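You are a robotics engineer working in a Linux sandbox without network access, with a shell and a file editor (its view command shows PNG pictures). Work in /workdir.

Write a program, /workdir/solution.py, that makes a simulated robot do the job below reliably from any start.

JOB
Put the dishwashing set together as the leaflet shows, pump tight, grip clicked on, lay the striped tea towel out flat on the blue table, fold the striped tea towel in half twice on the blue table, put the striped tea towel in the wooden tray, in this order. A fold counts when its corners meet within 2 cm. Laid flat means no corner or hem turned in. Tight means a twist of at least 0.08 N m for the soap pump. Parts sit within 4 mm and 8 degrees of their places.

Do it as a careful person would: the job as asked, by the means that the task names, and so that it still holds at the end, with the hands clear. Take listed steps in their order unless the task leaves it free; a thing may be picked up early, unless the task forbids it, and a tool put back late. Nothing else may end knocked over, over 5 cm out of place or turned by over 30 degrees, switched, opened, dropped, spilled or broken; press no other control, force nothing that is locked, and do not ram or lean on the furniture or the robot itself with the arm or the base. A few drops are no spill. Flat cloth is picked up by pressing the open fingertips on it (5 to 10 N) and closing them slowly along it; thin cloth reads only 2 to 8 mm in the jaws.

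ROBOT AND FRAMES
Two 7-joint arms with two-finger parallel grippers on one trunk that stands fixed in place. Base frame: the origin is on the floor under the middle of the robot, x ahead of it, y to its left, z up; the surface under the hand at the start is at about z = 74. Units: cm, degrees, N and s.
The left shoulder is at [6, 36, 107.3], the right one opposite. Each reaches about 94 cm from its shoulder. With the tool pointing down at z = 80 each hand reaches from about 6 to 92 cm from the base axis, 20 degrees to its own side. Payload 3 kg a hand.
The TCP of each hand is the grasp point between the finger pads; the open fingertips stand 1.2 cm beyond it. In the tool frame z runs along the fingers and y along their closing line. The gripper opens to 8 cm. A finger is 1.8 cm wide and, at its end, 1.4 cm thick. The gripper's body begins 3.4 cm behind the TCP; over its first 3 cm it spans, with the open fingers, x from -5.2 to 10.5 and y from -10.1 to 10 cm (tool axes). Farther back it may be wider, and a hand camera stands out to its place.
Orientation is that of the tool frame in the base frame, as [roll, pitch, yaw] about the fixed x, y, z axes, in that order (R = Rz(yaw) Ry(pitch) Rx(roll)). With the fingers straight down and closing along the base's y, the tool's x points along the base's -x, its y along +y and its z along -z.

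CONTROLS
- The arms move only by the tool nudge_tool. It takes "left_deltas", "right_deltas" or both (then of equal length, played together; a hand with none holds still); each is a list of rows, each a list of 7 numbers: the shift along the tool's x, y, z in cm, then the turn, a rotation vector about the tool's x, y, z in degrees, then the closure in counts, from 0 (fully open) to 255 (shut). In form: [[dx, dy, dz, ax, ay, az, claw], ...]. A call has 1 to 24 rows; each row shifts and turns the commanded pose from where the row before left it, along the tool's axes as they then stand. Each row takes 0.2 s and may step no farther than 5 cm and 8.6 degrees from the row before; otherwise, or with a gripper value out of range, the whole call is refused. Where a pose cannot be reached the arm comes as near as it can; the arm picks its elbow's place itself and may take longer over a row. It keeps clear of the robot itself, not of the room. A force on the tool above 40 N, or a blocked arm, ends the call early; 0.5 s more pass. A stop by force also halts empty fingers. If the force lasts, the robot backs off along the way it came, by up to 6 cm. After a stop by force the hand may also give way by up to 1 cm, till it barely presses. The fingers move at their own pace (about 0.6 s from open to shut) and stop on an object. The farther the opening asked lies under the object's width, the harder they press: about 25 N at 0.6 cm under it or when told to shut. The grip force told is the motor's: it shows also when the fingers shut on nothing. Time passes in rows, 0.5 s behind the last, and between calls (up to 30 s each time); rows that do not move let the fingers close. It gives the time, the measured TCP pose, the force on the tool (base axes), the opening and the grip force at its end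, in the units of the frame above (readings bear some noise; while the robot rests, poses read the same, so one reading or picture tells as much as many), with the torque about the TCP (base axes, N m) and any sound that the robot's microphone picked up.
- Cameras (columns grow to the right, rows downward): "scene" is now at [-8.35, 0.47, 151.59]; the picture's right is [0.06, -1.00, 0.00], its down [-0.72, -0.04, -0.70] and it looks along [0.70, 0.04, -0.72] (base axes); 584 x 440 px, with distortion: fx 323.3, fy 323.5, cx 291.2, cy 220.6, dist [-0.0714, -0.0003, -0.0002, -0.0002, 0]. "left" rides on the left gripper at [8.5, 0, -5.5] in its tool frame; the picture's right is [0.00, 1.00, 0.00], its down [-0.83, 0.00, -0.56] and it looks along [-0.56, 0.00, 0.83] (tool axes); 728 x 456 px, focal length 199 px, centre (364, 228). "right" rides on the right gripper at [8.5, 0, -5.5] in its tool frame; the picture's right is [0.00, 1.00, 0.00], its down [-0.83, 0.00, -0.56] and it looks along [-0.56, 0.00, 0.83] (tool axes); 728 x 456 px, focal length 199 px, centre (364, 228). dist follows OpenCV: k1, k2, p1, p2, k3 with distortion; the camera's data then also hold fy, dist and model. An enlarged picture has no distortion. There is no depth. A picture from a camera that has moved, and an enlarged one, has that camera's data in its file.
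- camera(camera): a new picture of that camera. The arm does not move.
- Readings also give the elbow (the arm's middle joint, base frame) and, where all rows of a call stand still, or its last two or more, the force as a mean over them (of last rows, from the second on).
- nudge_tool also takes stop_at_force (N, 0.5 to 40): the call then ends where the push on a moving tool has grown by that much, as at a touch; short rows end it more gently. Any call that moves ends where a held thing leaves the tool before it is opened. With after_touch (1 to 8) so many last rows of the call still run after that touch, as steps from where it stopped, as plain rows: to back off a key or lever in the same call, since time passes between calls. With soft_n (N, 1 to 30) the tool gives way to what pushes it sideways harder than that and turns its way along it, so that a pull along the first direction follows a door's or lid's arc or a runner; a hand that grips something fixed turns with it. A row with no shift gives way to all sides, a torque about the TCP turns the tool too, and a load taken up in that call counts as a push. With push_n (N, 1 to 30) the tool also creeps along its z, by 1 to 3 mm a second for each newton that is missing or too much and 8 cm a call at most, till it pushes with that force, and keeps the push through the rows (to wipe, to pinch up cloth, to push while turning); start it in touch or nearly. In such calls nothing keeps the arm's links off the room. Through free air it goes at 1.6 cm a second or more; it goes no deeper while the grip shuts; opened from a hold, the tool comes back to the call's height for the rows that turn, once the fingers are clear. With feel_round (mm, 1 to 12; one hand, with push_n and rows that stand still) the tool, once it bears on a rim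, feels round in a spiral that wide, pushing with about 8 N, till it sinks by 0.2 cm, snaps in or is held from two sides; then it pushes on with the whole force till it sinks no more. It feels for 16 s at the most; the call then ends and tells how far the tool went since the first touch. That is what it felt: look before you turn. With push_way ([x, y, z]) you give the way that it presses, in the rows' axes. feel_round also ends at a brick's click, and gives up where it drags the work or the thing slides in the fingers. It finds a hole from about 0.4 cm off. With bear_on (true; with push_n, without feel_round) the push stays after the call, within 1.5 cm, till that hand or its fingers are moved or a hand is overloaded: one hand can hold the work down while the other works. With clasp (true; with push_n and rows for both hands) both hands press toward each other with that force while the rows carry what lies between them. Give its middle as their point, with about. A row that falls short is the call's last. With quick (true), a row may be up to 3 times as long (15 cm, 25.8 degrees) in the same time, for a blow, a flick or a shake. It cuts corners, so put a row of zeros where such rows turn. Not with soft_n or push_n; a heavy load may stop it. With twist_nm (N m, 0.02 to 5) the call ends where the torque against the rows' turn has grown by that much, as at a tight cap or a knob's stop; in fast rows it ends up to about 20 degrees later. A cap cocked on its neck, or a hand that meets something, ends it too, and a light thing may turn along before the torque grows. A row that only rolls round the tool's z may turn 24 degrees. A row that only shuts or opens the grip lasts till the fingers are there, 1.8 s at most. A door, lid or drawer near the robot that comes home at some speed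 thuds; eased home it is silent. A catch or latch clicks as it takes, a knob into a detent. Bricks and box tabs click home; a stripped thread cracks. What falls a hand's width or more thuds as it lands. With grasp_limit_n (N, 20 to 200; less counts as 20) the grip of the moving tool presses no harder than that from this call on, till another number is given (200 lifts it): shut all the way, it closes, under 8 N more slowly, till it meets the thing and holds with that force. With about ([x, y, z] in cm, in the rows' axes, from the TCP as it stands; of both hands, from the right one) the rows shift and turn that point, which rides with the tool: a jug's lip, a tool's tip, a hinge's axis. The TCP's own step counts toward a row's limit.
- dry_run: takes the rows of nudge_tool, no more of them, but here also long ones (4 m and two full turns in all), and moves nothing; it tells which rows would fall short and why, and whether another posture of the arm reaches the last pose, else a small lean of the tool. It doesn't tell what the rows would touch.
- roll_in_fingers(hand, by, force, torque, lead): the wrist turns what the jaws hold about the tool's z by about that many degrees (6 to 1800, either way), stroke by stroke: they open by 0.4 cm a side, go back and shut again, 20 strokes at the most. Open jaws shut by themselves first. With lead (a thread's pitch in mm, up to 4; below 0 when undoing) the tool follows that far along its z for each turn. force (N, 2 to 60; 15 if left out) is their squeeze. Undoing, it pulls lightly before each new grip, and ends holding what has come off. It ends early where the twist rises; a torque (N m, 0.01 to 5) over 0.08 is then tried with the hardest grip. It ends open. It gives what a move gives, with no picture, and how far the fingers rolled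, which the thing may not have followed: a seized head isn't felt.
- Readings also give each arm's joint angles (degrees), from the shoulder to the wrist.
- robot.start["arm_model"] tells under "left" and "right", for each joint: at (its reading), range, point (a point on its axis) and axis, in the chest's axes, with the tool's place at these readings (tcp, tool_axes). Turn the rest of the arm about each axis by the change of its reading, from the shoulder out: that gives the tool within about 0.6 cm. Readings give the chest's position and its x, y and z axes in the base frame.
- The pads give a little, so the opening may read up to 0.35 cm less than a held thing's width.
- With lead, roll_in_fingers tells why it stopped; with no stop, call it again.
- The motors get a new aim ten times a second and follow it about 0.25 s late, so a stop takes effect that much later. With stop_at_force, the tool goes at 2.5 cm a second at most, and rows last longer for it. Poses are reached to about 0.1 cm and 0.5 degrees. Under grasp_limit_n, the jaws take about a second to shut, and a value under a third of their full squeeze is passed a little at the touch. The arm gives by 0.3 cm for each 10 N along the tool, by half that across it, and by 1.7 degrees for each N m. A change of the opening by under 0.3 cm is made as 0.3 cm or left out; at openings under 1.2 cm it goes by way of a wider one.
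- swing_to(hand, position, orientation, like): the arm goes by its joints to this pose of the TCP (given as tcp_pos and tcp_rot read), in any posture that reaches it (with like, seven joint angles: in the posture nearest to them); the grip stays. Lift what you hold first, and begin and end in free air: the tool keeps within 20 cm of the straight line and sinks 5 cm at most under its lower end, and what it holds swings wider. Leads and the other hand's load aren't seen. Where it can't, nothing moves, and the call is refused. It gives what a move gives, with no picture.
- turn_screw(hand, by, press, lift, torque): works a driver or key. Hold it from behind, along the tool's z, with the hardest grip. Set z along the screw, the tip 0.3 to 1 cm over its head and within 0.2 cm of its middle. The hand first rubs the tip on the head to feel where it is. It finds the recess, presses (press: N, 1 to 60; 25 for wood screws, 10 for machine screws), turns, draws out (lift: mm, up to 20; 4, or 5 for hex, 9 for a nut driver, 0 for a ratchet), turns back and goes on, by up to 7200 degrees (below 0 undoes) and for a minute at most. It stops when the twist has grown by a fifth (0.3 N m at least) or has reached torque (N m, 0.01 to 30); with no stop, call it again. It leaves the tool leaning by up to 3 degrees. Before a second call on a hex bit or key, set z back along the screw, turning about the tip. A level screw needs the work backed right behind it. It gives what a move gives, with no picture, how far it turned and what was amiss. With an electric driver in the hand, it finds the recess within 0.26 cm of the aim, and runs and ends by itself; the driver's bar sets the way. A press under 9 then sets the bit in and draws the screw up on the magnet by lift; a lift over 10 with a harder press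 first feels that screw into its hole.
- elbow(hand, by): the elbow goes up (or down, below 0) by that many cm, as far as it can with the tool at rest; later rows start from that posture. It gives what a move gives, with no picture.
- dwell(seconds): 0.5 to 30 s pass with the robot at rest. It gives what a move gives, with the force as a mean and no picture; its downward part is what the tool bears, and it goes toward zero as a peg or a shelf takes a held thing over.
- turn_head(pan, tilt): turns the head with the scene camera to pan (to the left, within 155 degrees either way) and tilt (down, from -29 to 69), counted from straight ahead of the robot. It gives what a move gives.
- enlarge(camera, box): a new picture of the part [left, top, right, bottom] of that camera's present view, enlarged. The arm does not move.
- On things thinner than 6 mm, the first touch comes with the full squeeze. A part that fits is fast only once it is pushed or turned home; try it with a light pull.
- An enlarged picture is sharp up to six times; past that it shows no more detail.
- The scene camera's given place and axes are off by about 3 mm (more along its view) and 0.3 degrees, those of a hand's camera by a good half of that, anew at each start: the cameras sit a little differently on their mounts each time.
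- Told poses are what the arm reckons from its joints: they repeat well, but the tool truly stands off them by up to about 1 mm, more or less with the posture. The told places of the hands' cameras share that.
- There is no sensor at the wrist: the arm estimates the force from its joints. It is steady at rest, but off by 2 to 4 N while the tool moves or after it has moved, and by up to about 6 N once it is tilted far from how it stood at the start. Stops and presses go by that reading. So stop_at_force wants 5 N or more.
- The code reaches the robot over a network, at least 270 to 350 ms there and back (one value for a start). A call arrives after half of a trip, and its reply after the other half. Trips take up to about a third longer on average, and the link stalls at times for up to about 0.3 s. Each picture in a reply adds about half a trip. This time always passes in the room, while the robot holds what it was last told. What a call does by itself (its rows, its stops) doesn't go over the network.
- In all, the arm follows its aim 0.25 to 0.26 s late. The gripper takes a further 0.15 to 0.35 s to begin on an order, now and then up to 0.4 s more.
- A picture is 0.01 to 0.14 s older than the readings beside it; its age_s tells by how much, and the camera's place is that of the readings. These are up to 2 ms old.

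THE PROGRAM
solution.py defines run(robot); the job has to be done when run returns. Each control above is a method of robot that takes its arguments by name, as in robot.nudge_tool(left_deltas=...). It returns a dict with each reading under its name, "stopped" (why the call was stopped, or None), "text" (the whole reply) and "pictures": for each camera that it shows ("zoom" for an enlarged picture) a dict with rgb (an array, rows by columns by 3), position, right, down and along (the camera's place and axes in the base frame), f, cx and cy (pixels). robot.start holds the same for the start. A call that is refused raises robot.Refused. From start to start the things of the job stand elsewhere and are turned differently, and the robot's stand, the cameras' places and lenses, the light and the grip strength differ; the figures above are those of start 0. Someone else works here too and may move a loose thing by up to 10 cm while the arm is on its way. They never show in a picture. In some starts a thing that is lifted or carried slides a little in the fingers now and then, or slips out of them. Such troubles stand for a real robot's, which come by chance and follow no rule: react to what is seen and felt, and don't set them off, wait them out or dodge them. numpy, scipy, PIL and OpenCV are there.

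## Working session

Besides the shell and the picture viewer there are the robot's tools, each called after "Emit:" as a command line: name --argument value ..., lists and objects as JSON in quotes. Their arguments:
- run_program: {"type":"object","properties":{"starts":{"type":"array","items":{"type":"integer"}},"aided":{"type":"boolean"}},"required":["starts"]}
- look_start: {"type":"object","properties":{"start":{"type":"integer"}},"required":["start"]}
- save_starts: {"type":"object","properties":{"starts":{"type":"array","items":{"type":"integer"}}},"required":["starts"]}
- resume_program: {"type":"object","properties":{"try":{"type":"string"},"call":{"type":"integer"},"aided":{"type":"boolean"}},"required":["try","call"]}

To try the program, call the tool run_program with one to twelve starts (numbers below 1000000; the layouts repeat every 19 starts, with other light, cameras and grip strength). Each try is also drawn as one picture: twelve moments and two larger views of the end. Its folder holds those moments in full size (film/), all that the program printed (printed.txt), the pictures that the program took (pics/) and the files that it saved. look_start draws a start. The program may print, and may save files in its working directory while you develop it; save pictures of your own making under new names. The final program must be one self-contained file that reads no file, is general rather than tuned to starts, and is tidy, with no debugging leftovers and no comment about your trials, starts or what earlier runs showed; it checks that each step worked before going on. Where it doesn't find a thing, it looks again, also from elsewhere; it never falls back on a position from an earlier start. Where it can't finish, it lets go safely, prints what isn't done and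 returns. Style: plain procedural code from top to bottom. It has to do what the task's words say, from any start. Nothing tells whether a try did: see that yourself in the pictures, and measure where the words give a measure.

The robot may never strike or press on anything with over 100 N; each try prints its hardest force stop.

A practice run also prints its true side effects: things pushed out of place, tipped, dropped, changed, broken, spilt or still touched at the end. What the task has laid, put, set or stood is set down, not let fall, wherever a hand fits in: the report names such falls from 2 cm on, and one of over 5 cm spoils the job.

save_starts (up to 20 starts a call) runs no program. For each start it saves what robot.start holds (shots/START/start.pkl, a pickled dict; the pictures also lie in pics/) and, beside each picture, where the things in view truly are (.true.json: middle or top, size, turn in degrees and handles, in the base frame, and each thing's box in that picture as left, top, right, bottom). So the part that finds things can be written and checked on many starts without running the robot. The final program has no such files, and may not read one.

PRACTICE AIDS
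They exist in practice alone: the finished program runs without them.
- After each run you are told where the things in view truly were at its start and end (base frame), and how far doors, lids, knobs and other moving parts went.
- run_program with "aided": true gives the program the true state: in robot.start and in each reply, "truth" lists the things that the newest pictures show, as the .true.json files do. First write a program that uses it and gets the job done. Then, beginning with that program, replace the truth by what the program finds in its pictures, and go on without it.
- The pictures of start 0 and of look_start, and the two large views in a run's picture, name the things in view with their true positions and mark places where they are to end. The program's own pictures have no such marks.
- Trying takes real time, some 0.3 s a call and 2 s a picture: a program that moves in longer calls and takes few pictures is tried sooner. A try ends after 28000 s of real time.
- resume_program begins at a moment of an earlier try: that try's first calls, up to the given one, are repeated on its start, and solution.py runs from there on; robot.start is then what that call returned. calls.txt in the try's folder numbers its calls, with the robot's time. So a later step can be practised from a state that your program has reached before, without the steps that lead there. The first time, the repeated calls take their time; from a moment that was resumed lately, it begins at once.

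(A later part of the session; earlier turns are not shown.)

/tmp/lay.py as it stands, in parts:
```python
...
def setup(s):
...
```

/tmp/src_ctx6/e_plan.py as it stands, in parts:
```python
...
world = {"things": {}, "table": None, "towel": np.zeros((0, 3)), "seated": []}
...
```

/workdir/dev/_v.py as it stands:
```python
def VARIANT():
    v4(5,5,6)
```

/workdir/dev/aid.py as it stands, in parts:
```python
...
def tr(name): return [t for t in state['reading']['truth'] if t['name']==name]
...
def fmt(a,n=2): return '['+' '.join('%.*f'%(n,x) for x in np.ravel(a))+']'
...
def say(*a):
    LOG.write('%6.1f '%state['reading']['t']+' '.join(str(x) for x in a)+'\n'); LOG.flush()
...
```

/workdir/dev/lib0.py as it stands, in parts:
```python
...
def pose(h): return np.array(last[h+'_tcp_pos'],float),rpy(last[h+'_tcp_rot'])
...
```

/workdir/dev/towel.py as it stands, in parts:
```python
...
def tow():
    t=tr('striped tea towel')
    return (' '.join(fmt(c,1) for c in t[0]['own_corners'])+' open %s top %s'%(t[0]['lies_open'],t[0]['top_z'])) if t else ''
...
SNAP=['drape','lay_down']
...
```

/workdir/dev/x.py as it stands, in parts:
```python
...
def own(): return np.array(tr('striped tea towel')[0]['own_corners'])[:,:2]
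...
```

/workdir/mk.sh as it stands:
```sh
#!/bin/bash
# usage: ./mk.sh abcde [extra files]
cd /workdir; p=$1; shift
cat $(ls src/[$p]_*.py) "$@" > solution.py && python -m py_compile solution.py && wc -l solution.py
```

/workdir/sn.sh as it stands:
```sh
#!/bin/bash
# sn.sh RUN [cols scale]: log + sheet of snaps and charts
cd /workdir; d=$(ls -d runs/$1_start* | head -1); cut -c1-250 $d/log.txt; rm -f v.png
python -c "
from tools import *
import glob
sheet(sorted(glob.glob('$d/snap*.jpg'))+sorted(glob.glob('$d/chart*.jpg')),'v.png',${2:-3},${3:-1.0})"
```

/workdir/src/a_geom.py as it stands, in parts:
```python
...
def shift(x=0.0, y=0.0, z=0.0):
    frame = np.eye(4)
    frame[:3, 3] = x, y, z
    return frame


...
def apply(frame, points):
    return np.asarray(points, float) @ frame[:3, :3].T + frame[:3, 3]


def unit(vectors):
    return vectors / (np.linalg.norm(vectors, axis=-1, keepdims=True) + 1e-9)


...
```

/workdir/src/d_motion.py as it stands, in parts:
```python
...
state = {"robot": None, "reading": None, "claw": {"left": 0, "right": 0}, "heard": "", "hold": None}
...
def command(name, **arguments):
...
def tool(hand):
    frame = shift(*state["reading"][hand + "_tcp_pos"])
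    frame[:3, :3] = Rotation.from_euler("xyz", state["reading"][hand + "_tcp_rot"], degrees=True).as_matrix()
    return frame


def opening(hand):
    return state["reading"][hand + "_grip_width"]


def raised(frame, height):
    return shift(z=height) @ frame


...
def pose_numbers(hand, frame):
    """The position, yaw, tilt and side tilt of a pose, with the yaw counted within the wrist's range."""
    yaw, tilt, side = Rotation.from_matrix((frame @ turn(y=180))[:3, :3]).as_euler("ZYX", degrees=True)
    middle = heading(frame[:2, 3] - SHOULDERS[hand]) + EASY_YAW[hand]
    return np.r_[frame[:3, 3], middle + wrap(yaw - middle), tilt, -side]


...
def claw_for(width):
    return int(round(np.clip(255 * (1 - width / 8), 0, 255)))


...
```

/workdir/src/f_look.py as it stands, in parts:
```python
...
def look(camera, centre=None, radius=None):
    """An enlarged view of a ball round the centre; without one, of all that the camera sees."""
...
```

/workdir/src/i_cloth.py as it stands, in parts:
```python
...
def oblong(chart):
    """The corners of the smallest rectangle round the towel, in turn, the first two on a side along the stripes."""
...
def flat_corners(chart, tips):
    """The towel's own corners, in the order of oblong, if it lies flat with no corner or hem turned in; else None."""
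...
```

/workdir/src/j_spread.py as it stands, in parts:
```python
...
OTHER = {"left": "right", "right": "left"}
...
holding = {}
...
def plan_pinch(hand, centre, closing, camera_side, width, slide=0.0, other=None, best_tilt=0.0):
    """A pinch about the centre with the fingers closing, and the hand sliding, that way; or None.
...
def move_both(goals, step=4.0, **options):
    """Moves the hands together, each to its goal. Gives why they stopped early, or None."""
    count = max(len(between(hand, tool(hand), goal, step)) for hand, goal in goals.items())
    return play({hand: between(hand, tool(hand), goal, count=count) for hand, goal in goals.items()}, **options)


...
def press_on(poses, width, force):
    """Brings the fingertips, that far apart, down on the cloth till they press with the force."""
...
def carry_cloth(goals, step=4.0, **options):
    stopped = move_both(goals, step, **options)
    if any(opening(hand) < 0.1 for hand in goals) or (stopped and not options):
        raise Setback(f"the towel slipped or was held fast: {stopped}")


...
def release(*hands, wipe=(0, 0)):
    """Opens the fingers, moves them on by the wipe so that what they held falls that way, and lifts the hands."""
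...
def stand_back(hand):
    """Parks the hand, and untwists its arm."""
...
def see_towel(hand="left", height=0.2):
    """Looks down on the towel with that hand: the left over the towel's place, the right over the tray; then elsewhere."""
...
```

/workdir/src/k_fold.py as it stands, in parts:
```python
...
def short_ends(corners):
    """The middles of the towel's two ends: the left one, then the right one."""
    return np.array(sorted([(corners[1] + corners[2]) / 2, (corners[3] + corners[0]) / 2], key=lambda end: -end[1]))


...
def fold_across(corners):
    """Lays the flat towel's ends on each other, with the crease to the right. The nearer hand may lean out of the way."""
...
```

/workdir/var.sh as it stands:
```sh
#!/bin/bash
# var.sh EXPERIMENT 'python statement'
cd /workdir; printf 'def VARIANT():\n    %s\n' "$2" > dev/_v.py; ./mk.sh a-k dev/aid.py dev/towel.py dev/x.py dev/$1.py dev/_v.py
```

View /workdir/v.png

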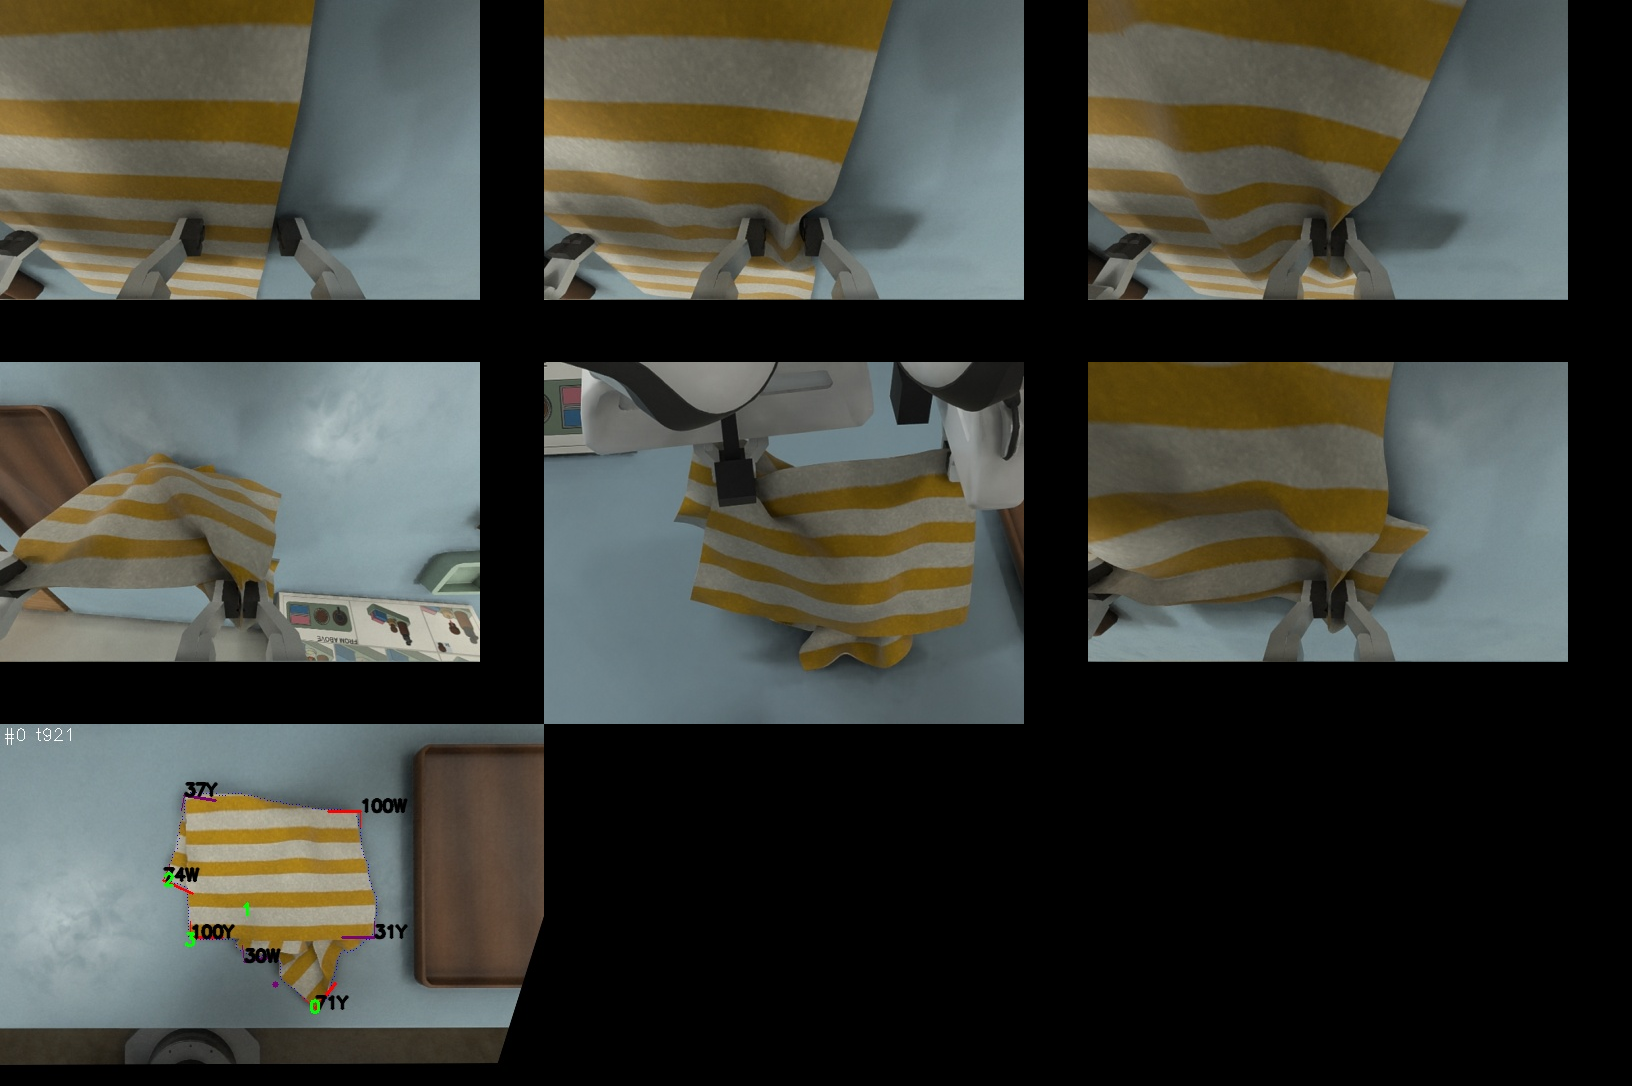

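```bash
cd /workdir; cat dev/e15.py
cat > dev/e19.py <<'E'
def pic(n,h='left'):
    v=look(h); cv2.imwrite('snap9%02d.jpg'%n,cv2.resize(v['rgb'][:,:,::-1],(480,300),interpolation=cv2.INTER_AREA))
def side_shot(n,c,r=9):
    v=look('scene',np.array(c),r); cv2.imwrite('snap9%02d.jpg'%n,cv2.resize(v['rgb'][:,:,::-1],(480,362),interpolation=cv2.INTER_AREA))
def lengths(hands):
    c=np.array(tr('striped tea towel')[0]['own_corners']); tip=apply(tool('left'),[0,0,1.2])
    return 'drop '+fmt(tip[2]-c[:,2],1)+' dx '+fmt(c[:,0]-tip[0],1)+' dy '+fmt(c[:,1]-tip[1],1)
def closing(hands,stages,force,wig,c1):
    for widths in stages:
        t=state['reading']['t']
        rows={h+'_deltas':[[wig*(-1)**k,0,0,0,0,0,claw_for(x)] for k,x in enumerate(widths)] for h in hands}
        state['claw'].update(dict.fromkeys(hands,claw_for(widths[-1])))
        command('nudge_tool',**rows,push_n=force,grasp_limit_n=200); d=own()-c1; r=state['reading']
        say('  close dt %.1f'%(r['t']-t),*['%s w%.2f z%.2f F%s'%(h[0],opening(h),tool(h)[2,3],fmt(r[h+'_contact_force'],1)) for h in hands],'inner %.1f %.1f outer %.1f %.1f'%(d[0,0],-d[1,0],d[3,0],-d[2,0]),'dy',fmt(d[:,1],1))
def spread_of():
    c=np.array(tr('striped tea towel')[0]['own_corners']); return 'MAXD %.2f'%max(np.linalg.norm(a-b) for a in c for b in c)
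def foldJ(w=6,force=6,over=0.9,inset=0.8,lead=0.0):
    chart,tips=see_towel(); o=oblong(chart); l,r=short_ends(o); c=own(); say('oblong',fmt(o,2),'B hem',fmt((c[0]+c[1])/2),'T hem',fmt((c[2]+c[3])/2),'ends',fmt(l),fmt(r))
    v=look('left',np.r_[l,74],17); cv2.imwrite('hem.png',v['rgb'][:,:,::-1])
    for h in OTHER: stand_back(h)
    l=(c[0]+c[1])/2-[lead,0]; r=r-[lead,0]; line=unit(r-l); across=np.array([-line[1],line[0]])
    P={'left':plan_pinch('left',l+(over-0.9)*line,across,-line,w),'right':plan_pinch('right',r-inset*line,across,line,w)}
    holding.update(P); press_on({h:p.pose for h,p in P.items()},w,force); c1=own(); pic(0)
    closing(P,[list(np.linspace(w,0,11)[1:])+[0,0]],force,0.05,c1); pic(1)
    slack={'left':shift(y=-0.3),'right':shift()}
    move_both({h:slack[h]@raised(P[h].pose,17) for h in P},step=2); say('  HANG',lengths(P),opening('left'),opening('right')); pic(2); side_shot(3,[*(l+r)/2,84],14)
    mid=np.mean([p.pose[0,3] for p in P.values()]); f=world['table'][0][0]
    for x,h in ((f-3.5,17),(f-3.5,9),(f+8,3),(f+21,2.5),(f+24.2,1)):
        carry_cloth({k:slack[k]@shift(x-mid,0,h)@p.pose for k,p in P.items()},step=2.0); say('  at',x,h,tow())
    release(*P,wipe=np.array([w/2+1.5,0])); say(spread_of()); see_towel()
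def run(robot):
    global UNDER_HALF_LEAD
    setup(robot,[0.06,-0.03,-0.42]); world['things']['leaflet']=shift(80,23,74); SNAP.clear()
    VARIANT()
def from_flat(lead):
    global UNDER_HALF_LEAD
    UNDER_HALF_LEAD=lead; world['towel']=np.zeros((0,3)); chart,tips=see_towel(); fold_across(flat_corners(chart,tips))
E
./var.sh e19 'from_flat(1.2); foldJ()'
```

```text
def survey_layouts():
    keep=dict(world); keep['things']=dict(world['things']); global fold,note
    f0,n0=fold,note; note=lambda *a:None
    def fake(options,size,end,way):
        res=[]
        for P in options:
            if not all(P.values()): res.append('-'); continue
            stops=drape(P,size,end,way); res.append('%s%d/%d:%.1f'%(list(P)[0][0],*[pose_numbers(h,p.pose)[4] for h,p in P.items()],trial_shortfall([stops[0],{h:p.pose for h,p in P.items()},*stops])))
        say(LAY,*res)
    fold=fake
    for LAY in [(40,-42),(45,-42),(40,-27),(25,-37),(25,-32),(40,-62),(30,-52),(45,-32),(35,-47),(30,-32),(40,-32)]:
        f,ty=LAY; world['table']=(f,f+60),(ty-23,ty+97); world['tray rim']=ty+11; world['things']={'tray':shift(f+20,ty,74),'leaflet':shift(f+39,ty+11+(44 if ty==-52 else 53),74)}
        fold_across(np.array([spot(1.5,2.5),spot(1.5,47.5),spot(32.5,47.5),spot(32.5,2.5)])[:,:2])
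        fold_along(np.array([spot(2,6),spot(2,28.5),spot(33,28.5),spot(33,6)])[:,:2])
    fold,note=f0,n0; world.update(keep)
def run(robot):
    setup(robot,[0.06,-0.03,-0.42])
    for h in OTHER: stand_back(h)
    step(survey_layouts); LIMIT[0]=state['reading']['t']+225
    world['things']['leaflet']=shift(80,23,74); done=set(); SNAP[:]=['fold','put_in_tray']
    try: do_towel(done)
    except TimeoutError: pass
    say('DONE',done,tow()); shot('end')
2228 solution.py
```

Emit:
resume_program --try "022_start18" --call 268 --aided true

```text
start 18: the program ran to its end; ended at 861 s after 66 calls; force stops 0; side effects: st grid on the floor; st pad1 on the floor; st pad2 on the floor; st bottle on the floor; st pump on the floor; st soap on the floor; picture: runs/034_start18/film.png
truly, at the start (base frame, cm): stoneware organizer middle [71.6, 26.5, 75.5], turned -102.0 degrees; drain insert middle [58.0, 20.5, 76.3], turned -15.0 degrees; scouring pad middle [64.9, 45.8, 76.5], turned -130.0 degrees; scouring pad middle [47.2, 13.4, 76.5], turned -122.0 degrees; amber soap bottle middle [70.8, -2.8, 79.1], turned 87.0 degrees; brush cup middle [47.3, -3.6, 75.4], turned 3.0 degrees; dish soap cake middle [54.3, 8.9, 74.6], turned -20.0 degrees; pot brush head middle [47.1, 21.9, 76.3], turned -96.0 degrees; soap pump middle [51.2, 6.6, 76.2], turned 33.0 degrees; pot brush grip middle [61.5, -1.3, 75.8], turned 40.0 degrees; striped tea towel middle [68.0, -15.7, 76.7], its own corners [[69.4, -14.0, 74.3], [78.9, -8.5, 76.7], [66.7, -10.9, 79.8], [62.1, -27.8, 74.1]], 16% lying open; blue table top [69.9, -5.0, 74.0], turned -90.0 degrees; tray top [60.0, -42.0, 74.5], turned -90.0 degrees; pump stand middle [57.5, 34.0, 78.2], turned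 -90.0 degrees; wooden tray middle [60.0, -42.0, 75.1], turned -90.0 degrees
truly, at the end (base frame, cm): stoneware organizer middle [68.9, 40.0, 75.5], turned -82.0 degrees; drain insert middle [37.2, 67.5, 2.8], turned 31.0 degrees; scouring pad middle [42.8, 79.5, 1.7], turned 155.0 degrees; scouring pad middle [41.8, 75.5, 2.9], turned 154.0 degrees; amber soap bottle middle [55.7, 70.5, 2.9], turned 90.0 degrees; brush cup middle [-231.0, -580.0, -5998.7], turned -24.0 degrees; dish soap cake middle [30.0, 69.8, 2.1], turned -24.0 degrees; pot brush head middle [38.6, 71.0, 2.8], turned 133.0 degrees; soap pump middle [37.5, 75.3, 2.8], turned -93.0 degrees; pot brush grip middle [36.0, 79.4, 2.3], turned -146.0 degrees; striped tea towel middle [58.0, -13.4, 74.6], its own corners [[49.8, -0.8, 74.3], [50.1, -1.5, 74.1], [50.0, -7.1, 74.1], [49.4, -5.5, 74.7]], 28% lying open; blue table top [69.9, -5.0, 74.0], turned -90.0 degrees; tray top [60.0, -42.0, 74.5], turned -90.0 degrees
```

```bash
cd /workdir; ./sn.sh 034 3 | grep -v trial
```

```text
 715.2 table ((39.9, 99.9), (-65.0, 55.0)) leaflet None [41.1 -28.3 74.3] [72.5 -28.3 74.1] [72.1 16.7 74.5] [41.1 16.4 74.1] open 0.99 top 74.6
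 722.0 chart #0 area 1.05 [41.1 -28.3 74.3] [72.5 -28.3 74.1] [72.1 16.7 74.5] [41.1 16.4 74.1] open 0.99 top 74.6
 722.0 flat [45.2 45.8 45.6 45.8 45.6 45.4 45.6 45.4 45.2 45.4 45.0 45.8] [32.5 31.9 32.1 32.5 32.3 32.1 32.3 32.1 32.3 32.3 32.1 32.1]
 728.5 take right [71.4 -4.7 75.3 180.2 -0.0 -0.0] -0.0 6
 728.5 take left [42.8 -4.8 75.3 -179.8 -0.0 -0.0] -0.0 6
 751.9 pressed r z75.41 F6.6 l z75.43 F8.5
 757.3    ! nudge_tool stopped in row 7 (right hand): the held thing left the tool; the commanded pose is now the measured one []
 759.2 pinch 0.25 0.25 [41.3 -26.5 74.3] [72.8 -25.9 74.1] [72.2 14.2 74.6] [41.0 13.9 74.1] open 0.9 top 76.0
 781.5 released ('right', 'left') {'wipe': array([ 0. , -4.5])} [41.3 0.3 74.1] [71.5 -1.1 74.3] [72.2 -3.4 75.6] [41.4 -3.5 74.7] open 0.53 top 75.9
 795.6 chart #1 area 0.55 [41.3 0.3 74.1] [71.5 -1.1 74.3] [72.2 -3.4 75.6] [41.4 -3.5 74.7] open 0.53 top 75.9
 795.6 oblong [41.05 0.56 41.30 -24.42 73.72 -24.09 73.48 0.88] B hem [56.40 -0.40] T hem [56.80 -3.45] ends [57.26 0.72] [57.51 -24.26]
 821.5 pressed l z75.44 F5.8 r z75.41 F7.8
 830.1   close dt 8.6 l w0.22 z75.44 F[0.4 -0.2 6.3] r w0.28 z75.40 F[0.3 0.1 7.8] inner 2.1 1.6 outer 1.8 1.6 dy [-0.3 0.4 -0.3 -0.6]
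 833.6   HANG drop [13.9 13.2 13.9 14.5] dx [-1.9 0.8 2.5 -2.7] dy [0.9 0.1 -4.5 -3.9] 0.22 0.28
 837.8   at 36.4 17 [33.3 -0.1 77.3] [36.1 -1.0 77.8] [36.4 -5.6 77.1] [32.1 -5.0 76.9] open 0.11 top 93.0
 839.9   at 36.4 9 [34.7 0.1 69.3] [37.3 -0.9 70.0] [39.0 -5.6 69.5] [33.9 -4.7 68.7] open 0.1 top 84.9
 842.2   at 47.9 3 [37.7 -0.6 69.5] [39.5 -1.9 70.0] [39.1 -7.0 69.4] [36.8 -5.6 69.4] open 0.22 top 79.0
 844.6   at 60.9 2.5 [47.7 -0.4 74.2] [47.9 -1.1 74.1] [47.6 -6.7 74.1] [46.9 -5.2 74.6] open 0.26 top 78.4
 845.9   at 64.1 1 [49.8 -0.7 74.2] [50.1 -1.5 74.1] [50.0 -7.1 74.1] [49.3 -5.6 74.6] open 0.26 top 77.1
 852.7 released ('left', 'right') {'wipe': array([4.5, 0. ])} [49.8 -0.8 74.3] [50.1 -1.5 74.1] [50.0 -7.1 74.1] [49.4 -5.5 74.7] open 0.28 top 76.5
 852.7 MAXD 6.31
 860.7 chart #2 area 0.29 [49.8 -0.8 74.3] [50.1 -1.5 74.1] [50.0 -7.1 74.1] [49.4 -5.5 74.7] open 0.28 top 76.5
```

View /workdir/v.png

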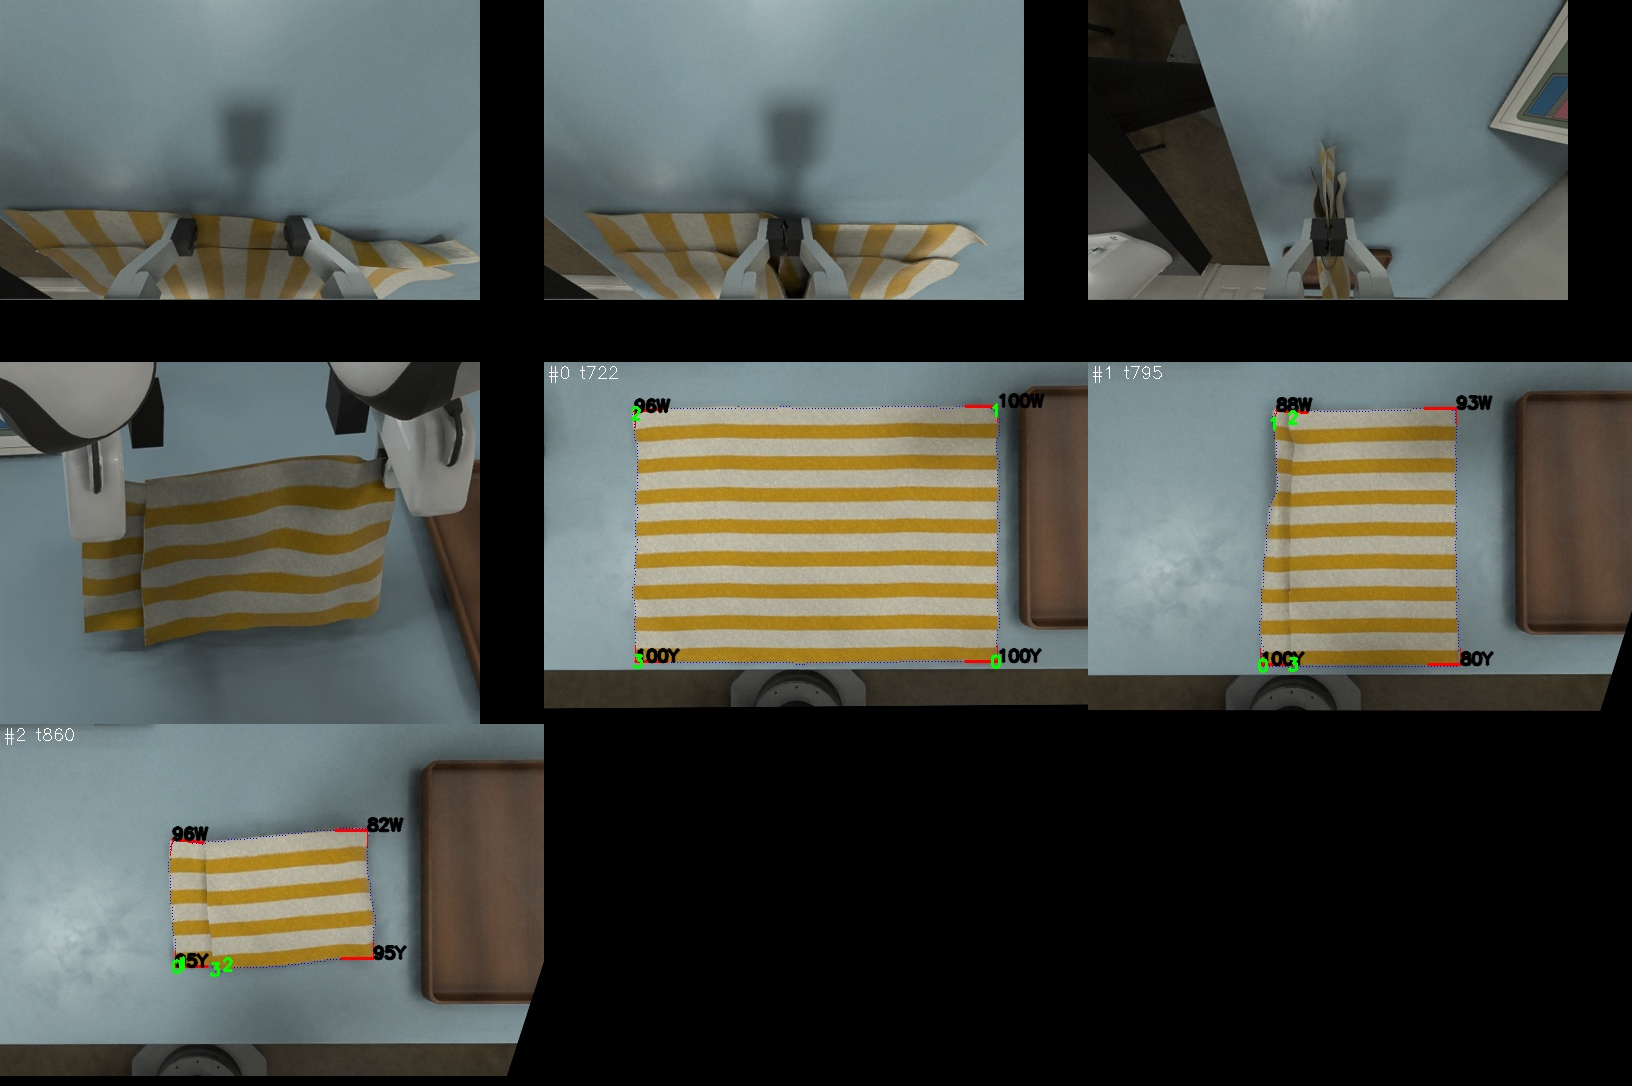

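```bash
cd /workdir
cat >> dev/e19.py <<'E'
def squeeze_pinch(hand,tip,d,a=2.5,w=8,tilt=0):
    p=plan_pinch(hand,tip+a*d,np.array([-d[1],d[0]]),-d,w,best_tilt=tilt); say(hand,fmt(pose_numbers(hand,p.pose),1),p.camera_out)
    return p._replace(pose=raised(p.pose,-0.1))
def cq(a=2.4,w=8,tilt=-15,force=5):
    c=own(); f=world['table'][0][0]
    tips={'left':np.array([min(c[0,0],c[3,0]),max(c[0,1],c[3,1])]),'right':np.array([41.0,-24.3])}
    chart,_=see_towel(); o=oblong(chart); say(fmt(o,1)); tips['right']=min(o,key=lambda p:p[0]+p[1])+[0.3,0.3]
    for h in OTHER: stand_back(h)
    # use the far corners: the near ones are at the table's edge
    tips={'left':np.array([max(c[1,0],c[2,0]),max(c[1,1],c[2,1])]),'right':max(o,key=lambda p:p[0]-p[1])+[-0.4,0.3]}
    D={'left':unit(np.array([-1.,-1])),'right':unit(np.array([-1.,1]))}
    P={h:squeeze_pinch(h,tips[h],D[h],a,w,tilt) for h in tips}
    holding.update(P); press_on({h:p.pose for h,p in P.items()},w,force); c1=own(); pic(0); pic(1,'right')
    closing(P,[np.linspace(w,4,5)[1:]],force,0.02,c1); pic(2)
    closing(P,[list(np.linspace(4,0,5)[1:])+[0,0]],force,0.02,c1); pic(3); pic(4,'right')
    move_both({h:shift(-3,0,10)@P[h].pose for h in P},step=2); say(' up',opening('left'),opening('right'),tow(),fmt(tool('left')[:3,3],1)); pic(5); side_shot(6,[65,-12,78],20)
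    move_both({h:P[h].pose for h in P},step=2); say(' down',tow())
    release(*P); see_towel()
E
./var.sh e19 'cq()'
```

```text
2246 solution.py
```

Emit:
resume_program --try "028_start18" --call 413 --aided true

```text
start 18: the program ran to its end; ended at 947 s after 28 calls; force stops 0; side effects: st grid on the floor; st pad1 on the floor; st pad2 on the floor; st bottle on the floor; st pump on the floor; st soap on the floor; picture: runs/035_start18/film.png
truly, at the start (base frame, cm): stoneware organizer middle [71.6, 26.5, 75.5], turned -102.0 degrees; drain insert middle [58.0, 20.5, 76.3], turned -15.0 degrees; scouring pad middle [64.9, 45.8, 76.5], turned -130.0 degrees; scouring pad middle [47.2, 13.4, 76.5], turned -122.0 degrees; amber soap bottle middle [70.8, -2.8, 79.1], turned 87.0 degrees; brush cup middle [47.3, -3.6, 75.4], turned 3.0 degrees; dish soap cake middle [54.3, 8.9, 74.6], turned -20.0 degrees; pot brush head middle [47.1, 21.9, 76.3], turned -96.0 degrees; soap pump middle [51.2, 6.6, 76.2], turned 33.0 degrees; pot brush grip middle [61.5, -1.3, 75.8], turned 40.0 degrees; striped tea towel middle [68.0, -15.7, 76.7], its own corners [[69.4, -14.0, 74.3], [78.9, -8.5, 76.7], [66.7, -10.9, 79.8], [62.1, -27.8, 74.1]], 16% lying open; blue table top [69.9, -5.0, 74.0], turned -90.0 degrees; tray top [60.0, -42.0, 74.5], turned -90.0 degrees; pump stand middle [57.5, 34.0, 78.2], turned -90.0 degrees; wooden tray middle [60.0, -42.0, 75.1], turned -90.0 degrees
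truly, at the end (base frame, cm): stoneware organizer middle [68.9, 40.0, 75.5], turned -82.0 degrees; drain insert middle [37.2, 67.5, 2.8], turned 31.0 degrees; scouring pad middle [42.8, 79.5, 1.7], turned 155.0 degrees; scouring pad middle [41.8, 75.5, 2.9], turned 154.0 degrees; amber soap bottle middle [55.7, 70.5, 2.9], turned 90.0 degrees; brush cup middle [-231.0, -580.0, -5998.7], turned -24.0 degrees; dish soap cake middle [30.0, 69.8, 2.1], turned -24.0 degrees; pot brush head middle [38.6, 71.0, 2.8], turned 133.0 degrees; soap pump middle [37.5, 75.3, 2.8], turned -93.0 degrees; pot brush grip middle [36.0, 79.4, 2.3], turned -146.0 degrees; striped tea towel middle [58.0, -12.3, 74.3], its own corners [[42.9, -1.0, 74.1], [72.3, -3.3, 74.1], [73.3, -2.7, 76.5], [43.1, -0.6, 74.2]], 49% lying open; blue table top [69.9, -5.0, 74.0], turned -90.0 degrees; tray top [60.0, -42.0, 74.5], turned -90.0 degrees
```

```bash
cd /workdir; ./sn.sh 035 3 | grep -v trial; tail -5 runs/035_start18/printed.txt
```

```text
 862.3 table ((39.9, 99.9), (-65.0, 55.0)) leaflet None [41.2 -1.7 74.1] [72.7 -2.1 75.0] [72.5 -1.3 75.1] [41.5 -1.3 74.2] open 0.52 top 75.3
 868.8 chart #0 area 0.54 [41.2 -1.7 74.1] [72.7 -2.1 75.0] [72.5 -1.3 75.1] [41.5 -1.3 74.2] open 0.52 top 75.3
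 868.8 [41.1 -0.8 41.1 -24.4 73.7 -24.4 73.7 -0.8]
 875.3 left [71.0 -3.0 75.3 -135.0 -0.0 -0.0] True
 875.3 right [71.8 -22.6 75.3 135.0 -15.0 -0.0] True
 892.8 pressed l z75.24 F3.2 r z75.41 F6.0
 905.6   close dt 12.8 l w4.00 z75.24 F[1.3 -1.3 6.2] r w4.03 z75.41 F[2.0 0.7 4.1] inner 0.0 0.5 outer 0.0 0.3 dy [0.0 -0.4 -0.5 0.0]
 918.5   close dt 12.9 l w0.36 z75.26 F[2.5 -5.2 4.8] r w0.28 z75.42 F[2.9 1.6 4.5] inner 1.0 1.2 outer 0.9 1.4 dy [0.6 -0.7 -2.0 0.5]
 921.9  up 0.36 0.28 [42.9 -1.0 74.1] [68.4 -2.8 83.4] [68.0 -3.2 86.2] [43.1 -0.6 74.2] open 0.39 top 86.2 [67.9 -3.1 84.8]
 925.1  down [42.9 -1.0 74.1] [71.5 -2.6 74.1] [71.1 -3.1 76.7] [43.1 -0.6 74.2] open 0.46 top 77.2
 935.4 released ('left', 'right') {} [42.9 -1.0 74.1] [72.3 -3.3 74.1] [73.3 -2.7 76.5] [43.1 -0.6 74.2] open 0.49 top 76.5
 946.3 chart #1 area 0.51 [42.9 -1.0 74.1] [72.3 -3.3 74.1] [73.3 -2.7 76.5] [43.1 -0.6 74.2] open 0.49 top 76.5
```

View /workdir/v.png

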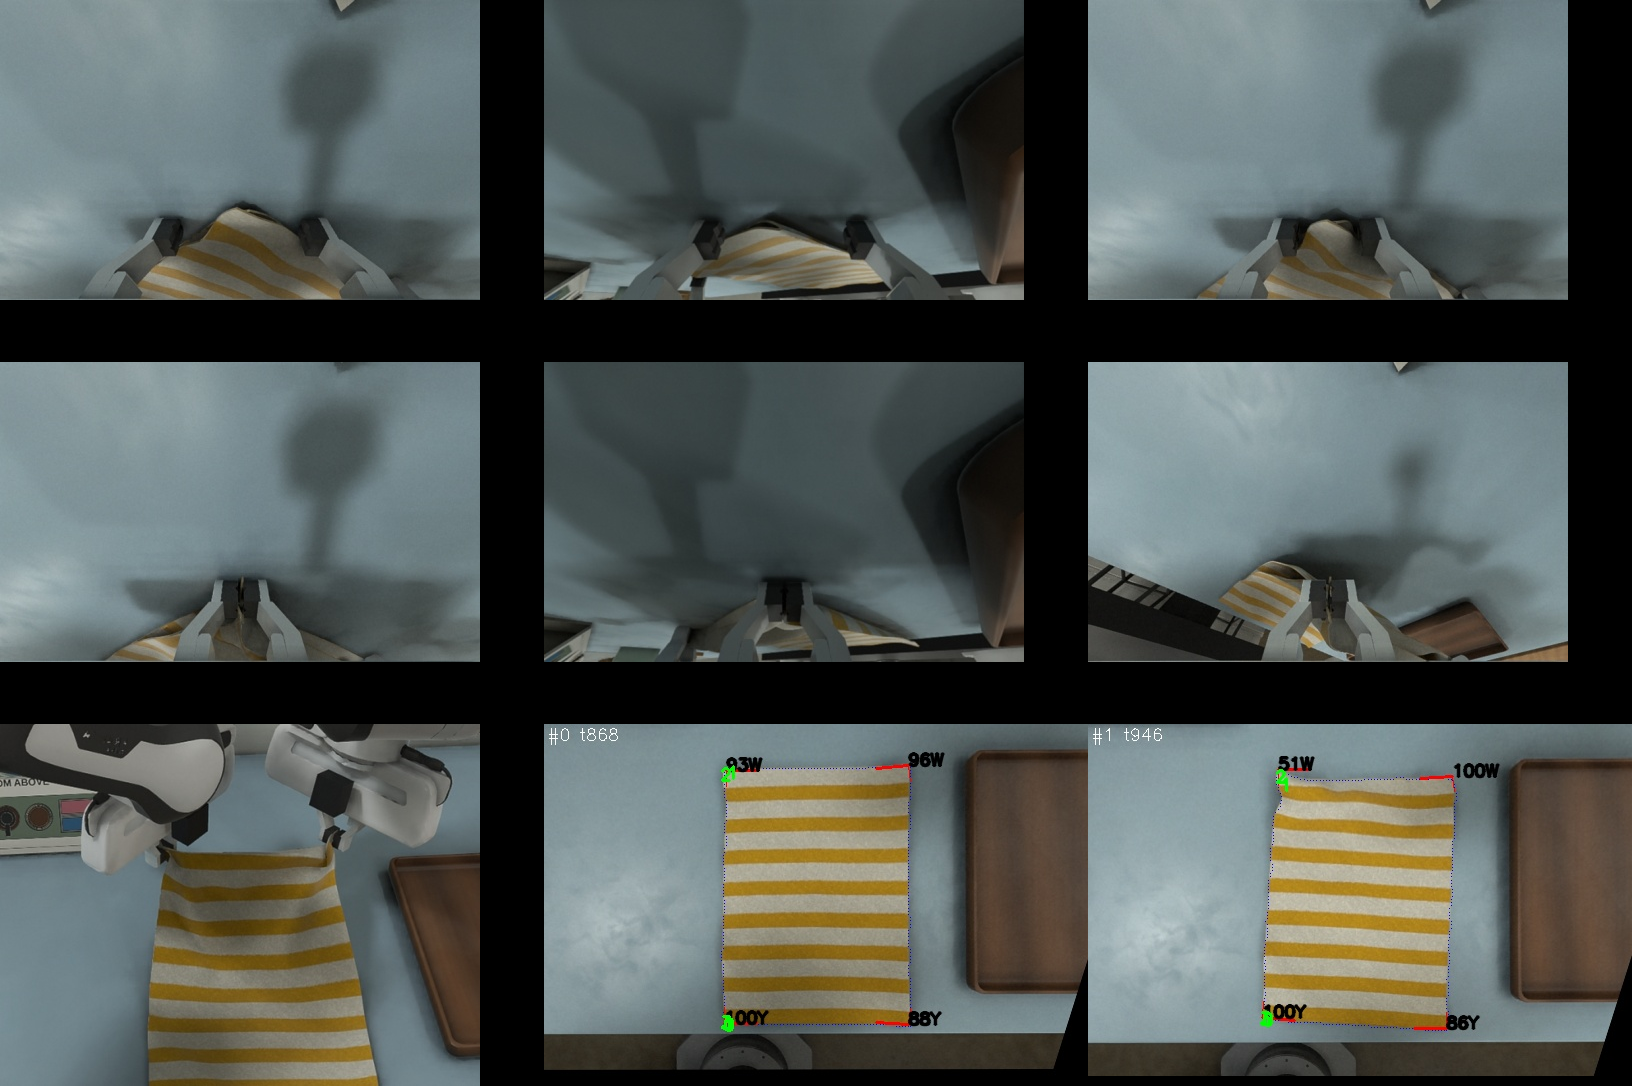

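```bash
cd /workdir
cat >> dev/e19.py <<'E'
def carry(P,dx,h,tag='',dy=None,step=2.5):
    carry_cloth({k:shift(dx if np.isscalar(dx) else dx[k],dy[k] if dy else 0,h)@p for k,p in P.items()},step=step); say('  at',tag,h,fmt(tool('left')[:3,3],1),tow())
def glide(moves,widths,force=None,**o):
    n=len(widths); state['claw'].update(dict.fromkeys(moves,claw_for(widths[-1])))
    rows={h+'_deltas':[[*map(float,tool(h)[:3,:3].T@np.array(m)/n),0,0,0,claw_for(x)] for x in widths] for h,m in moves.items()}
    return command('nudge_tool',**rows,**({'push_n':force} if force else {}),grasp_limit_n=200)['stopped']
def ufold(a=2.3,w=7.5,force=5,slide=2.0):
    c=own(); f=world['table'][0][0]
    tips={'left':np.array([min(c[0,0],c[3,0]),max(c[0,1],c[3,1])]),'right':np.array([41.3,-24.1])}
    D={'left':unit(np.array([1.,-1])),'right':unit(np.array([1.,1]))}; IN={'left':-1,'right':1}
    P={h:squeeze_pinch(h,tips[h],D[h],a,w,-12) for h in tips}
    holding.update(P); press_on({h:p.pose for h,p in P.items()},w,force); pic(0); pic(1,'right'); t=state['reading']['t']
    s=glide({h:(0,IN[h]*slide,0) for h in P},np.linspace(w,0,11)[1:],force); say('shut',s,state['reading']['t']-t,opening('left'),opening('right'),state['reading']['left_contact_force'],tow())
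    if s: glide({h:(0,0,0) for h in P},[0,0],force)
    pic(2); Q={h:shift(0,IN[h]*slide,0)@p.pose for h,p in P.items()}; d0=Q['left'][0,3]-f
    carry(Q,0,10); carry(Q,-3.5-d0,31); side_shot(3,[f-3,-12,90],20); carry(Q,-3.5-d0,23); carry(Q,10-d0,15); carry(Q,27-d0,10); side_shot(4,[f+15,-12,78],20)
    carry(Q,19-d0,10); carry(Q,11-d0,8); pic(5); pic(6,'right'); side_shot(7,[f+10,-12,76],18)
    for h in P: cv2.imwrite('lower_%s.png'%h,look(h)['rgb'][:,:,::-1])
    c=own(); low=np.array([min(c[1,0],c[2,0]),max(c[1,1],c[2,1])]); d=low-tips['left']; say('offset',fmt(d))
    carry(Q,d[0],3,dy={h:d[1] for h in P},step=1.5); carry(Q,d[0],0.8,dy={h:d[1] for h in P},step=1.5); pic(8)
    glide({h:(0,-IN[h]*slide,0) for h in P},np.linspace(0,8,9)[1:]); say('open',tow()); pic(9)
    holding.clear(); move_both({h:raised(tool(h),10) for h in P},step=2); say(spread_of(),tow()); see_towel()
E
./var.sh e19 'ufold()'
```

```text
2268 solution.py
```

Emit:
resume_program --try "028_start18" --call 413 --aided true

```text
start 18: the program ran to its end; ended at 935 s after 37 calls; force stops 1, the hardest at 40 N; side effects: st grid on the floor; st pad1 on the floor; st pad2 on the floor; st bottle on the floor; st pump on the floor; st soap on the floor; picture: runs/036_start18/film.png
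truly, at the start (base frame, cm): stoneware organizer middle [71.6, 26.5, 75.5], turned -102.0 degrees; drain insert middle [58.0, 20.5, 76.3], turned -15.0 degrees; scouring pad middle [64.9, 45.8, 76.5], turned -130.0 degrees; scouring pad middle [47.2, 13.4, 76.5], turned -122.0 degrees; amber soap bottle middle [70.8, -2.8, 79.1], turned 87.0 degrees; brush cup middle [47.3, -3.6, 75.4], turned 3.0 degrees; dish soap cake middle [54.3, 8.9, 74.6], turned -20.0 degrees; pot brush head middle [47.1, 21.9, 76.3], turned -96.0 degrees; soap pump middle [51.2, 6.6, 76.2], turned 33.0 degrees; pot brush grip middle [61.5, -1.3, 75.8], turned 40.0 degrees; striped tea towel middle [68.0, -15.7, 76.7], its own corners [[69.4, -14.0, 74.3], [78.9, -8.5, 76.7], [66.7, -10.9, 79.8], [62.1, -27.8, 74.1]], 16% lying open; blue table top [69.9, -5.0, 74.0], turned -90.0 degrees; tray top [60.0, -42.0, 74.5], turned -90.0 degrees; pump stand middle [57.5, 34.0, 78.2], turned -90.0 degrees; wooden tray middle [60.0, -42.0, 75.1], turned -90.0 degrees
truly, at the end (base frame, cm): stoneware organizer middle [68.9, 40.0, 75.5], turned -82.0 degrees; drain insert middle [37.2, 67.5, 2.8], turned 31.0 degrees; scouring pad middle [42.8, 79.5, 1.7], turned 155.0 degrees; scouring pad middle [41.8, 75.5, 2.9], turned 154.0 degrees; amber soap bottle middle [55.7, 70.5, 2.9], turned 90.0 degrees; brush cup middle [-231.0, -580.0, -5998.7], turned -24.0 degrees; dish soap cake middle [30.0, 69.8, 2.1], turned -24.0 degrees; pot brush head middle [38.6, 71.0, 2.8], turned 133.0 degrees; soap pump middle [37.5, 75.3, 2.8], turned -93.0 degrees; pot brush grip middle [36.0, 79.4, 2.3], turned -146.0 degrees; striped tea towel middle [53.3, -15.7, 74.7], its own corners [[44.0, -7.0,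 74.1], [44.5, -8.1, 74.1], [50.4, -5.0, 74.1], [43.5, -7.7, 75.1]], 27% lying open; blue table top [69.9, -5.0, 74.0], turned -90.0 degrees; tray top [60.0, -42.0, 74.5], turned -90.0 degrees
```

```bash
cd /workdir; ./sn.sh 036 4 0.85 | grep -v trial; tail -5 runs/036_start18/printed.txt
```

```text
 862.3 table ((39.9, 99.9), (-65.0, 55.0)) leaflet None [41.2 -1.7 74.1] [72.7 -2.1 75.0] [72.5 -1.3 75.1] [41.5 -1.3 74.2] open 0.52 top 75.3
 862.3 left [42.6 -2.7 75.3 -45.0 -12.0 0.0] True
 862.3 right [42.7 -22.7 75.3 45.0 -12.0 -0.0] True
 878.7 pressed l z75.36 F6.9 r z75.36 F5.2
 881.5    ! nudge_tool stopped in row 4 (right hand): the force on the tool passed its limit at 40 N (the readings are from after the stop); the commande []
 881.5 shut stopped in row 4 (right hand): the force on the tool passed its limit at 40 N (the readings are from after the stop); the commanded pose is now the measured one 2.7999999999999545 4.23 4.26 [0.5, -2.3, 1.5] [41.1 -2.2 74.1] [72.5 -2.0 74.
 890.0   at  10 [42.6 -4.7 85.1] [42.2 -4.4 85.7] [67.3 -1.9 74.9] [67.0 -1.1 75.0] [42.9 -5.0 86.4] open 0.39 top 86.4
 893.6   at  31 [36.5 -4.8 106.2] [36.1 -4.5 106.9] [41.9 -6.8 76.2] [44.0 -4.1 79.1] [36.8 -5.1 107.5] open 0.12 top 107.6
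 896.8   at  23 [36.3 -4.7 98.2] [35.9 -4.5 98.9] [43.0 -7.7 74.1] [44.9 -4.5 74.7] [36.6 -5.1 99.5] open 0.12 top 99.5
 899.8   at  15 [49.8 -4.8 90.2] [49.4 -4.6 90.9] [43.7 -6.4 74.1] [44.5 -3.9 74.1] [50.1 -5.2 91.5] open 0.22 top 91.5
 902.5   at  10 [66.9 -4.7 85.2] [66.5 -4.5 85.8] [44.7 -8.0 74.1] [50.4 -4.9 74.1] [67.2 -5.2 86.4] open 0.35 top 86.4
 905.5   at  10 [59.0 -4.8 85.2] [58.6 -4.6 85.8] [44.7 -8.0 74.1] [50.4 -4.9 74.1] [59.3 -5.2 86.5] open 0.3 top 86.5
 907.2   at  8 [50.9 -4.7 83.2] [50.5 -4.4 83.8] [44.7 -8.0 74.1] [50.4 -4.9 74.1] [51.2 -5.0 84.4] open 0.25 top 84.4
 907.2 offset [3.50 -3.60]
 912.4   at  3 [46.2 -8.4 78.2] [45.8 -8.2 78.9] [44.6 -8.0 74.1] [50.4 -5.0 74.1] [46.5 -8.8 79.5] open 0.24 top 79.5
 913.7   at  0.8 [46.2 -8.3 75.9] [45.8 -8.1 76.5] [44.6 -8.1 74.1] [50.3 -5.0 74.1] [46.5 -8.7 77.2] open 0.24 top 77.3
 916.9 open [44.0 -7.0 74.1] [44.5 -8.1 74.1] [50.4 -5.0 74.1] [43.5 -7.7 75.1] open 0.27 top 77.3
 919.7 MAXD 7.48 [44.0 -7.0 74.1] [44.5 -8.1 74.1] [50.4 -5.0 74.1] [43.5 -7.7 75.1] open 0.27 top 77.3
 934.0 chart #0 area 0.28 [44.0 -7.0 74.1] [44.5 -8.1 74.1] [50.4 -5.0 74.1] [43.5 -7.7 75.1] open 0.27 top 77.3
```

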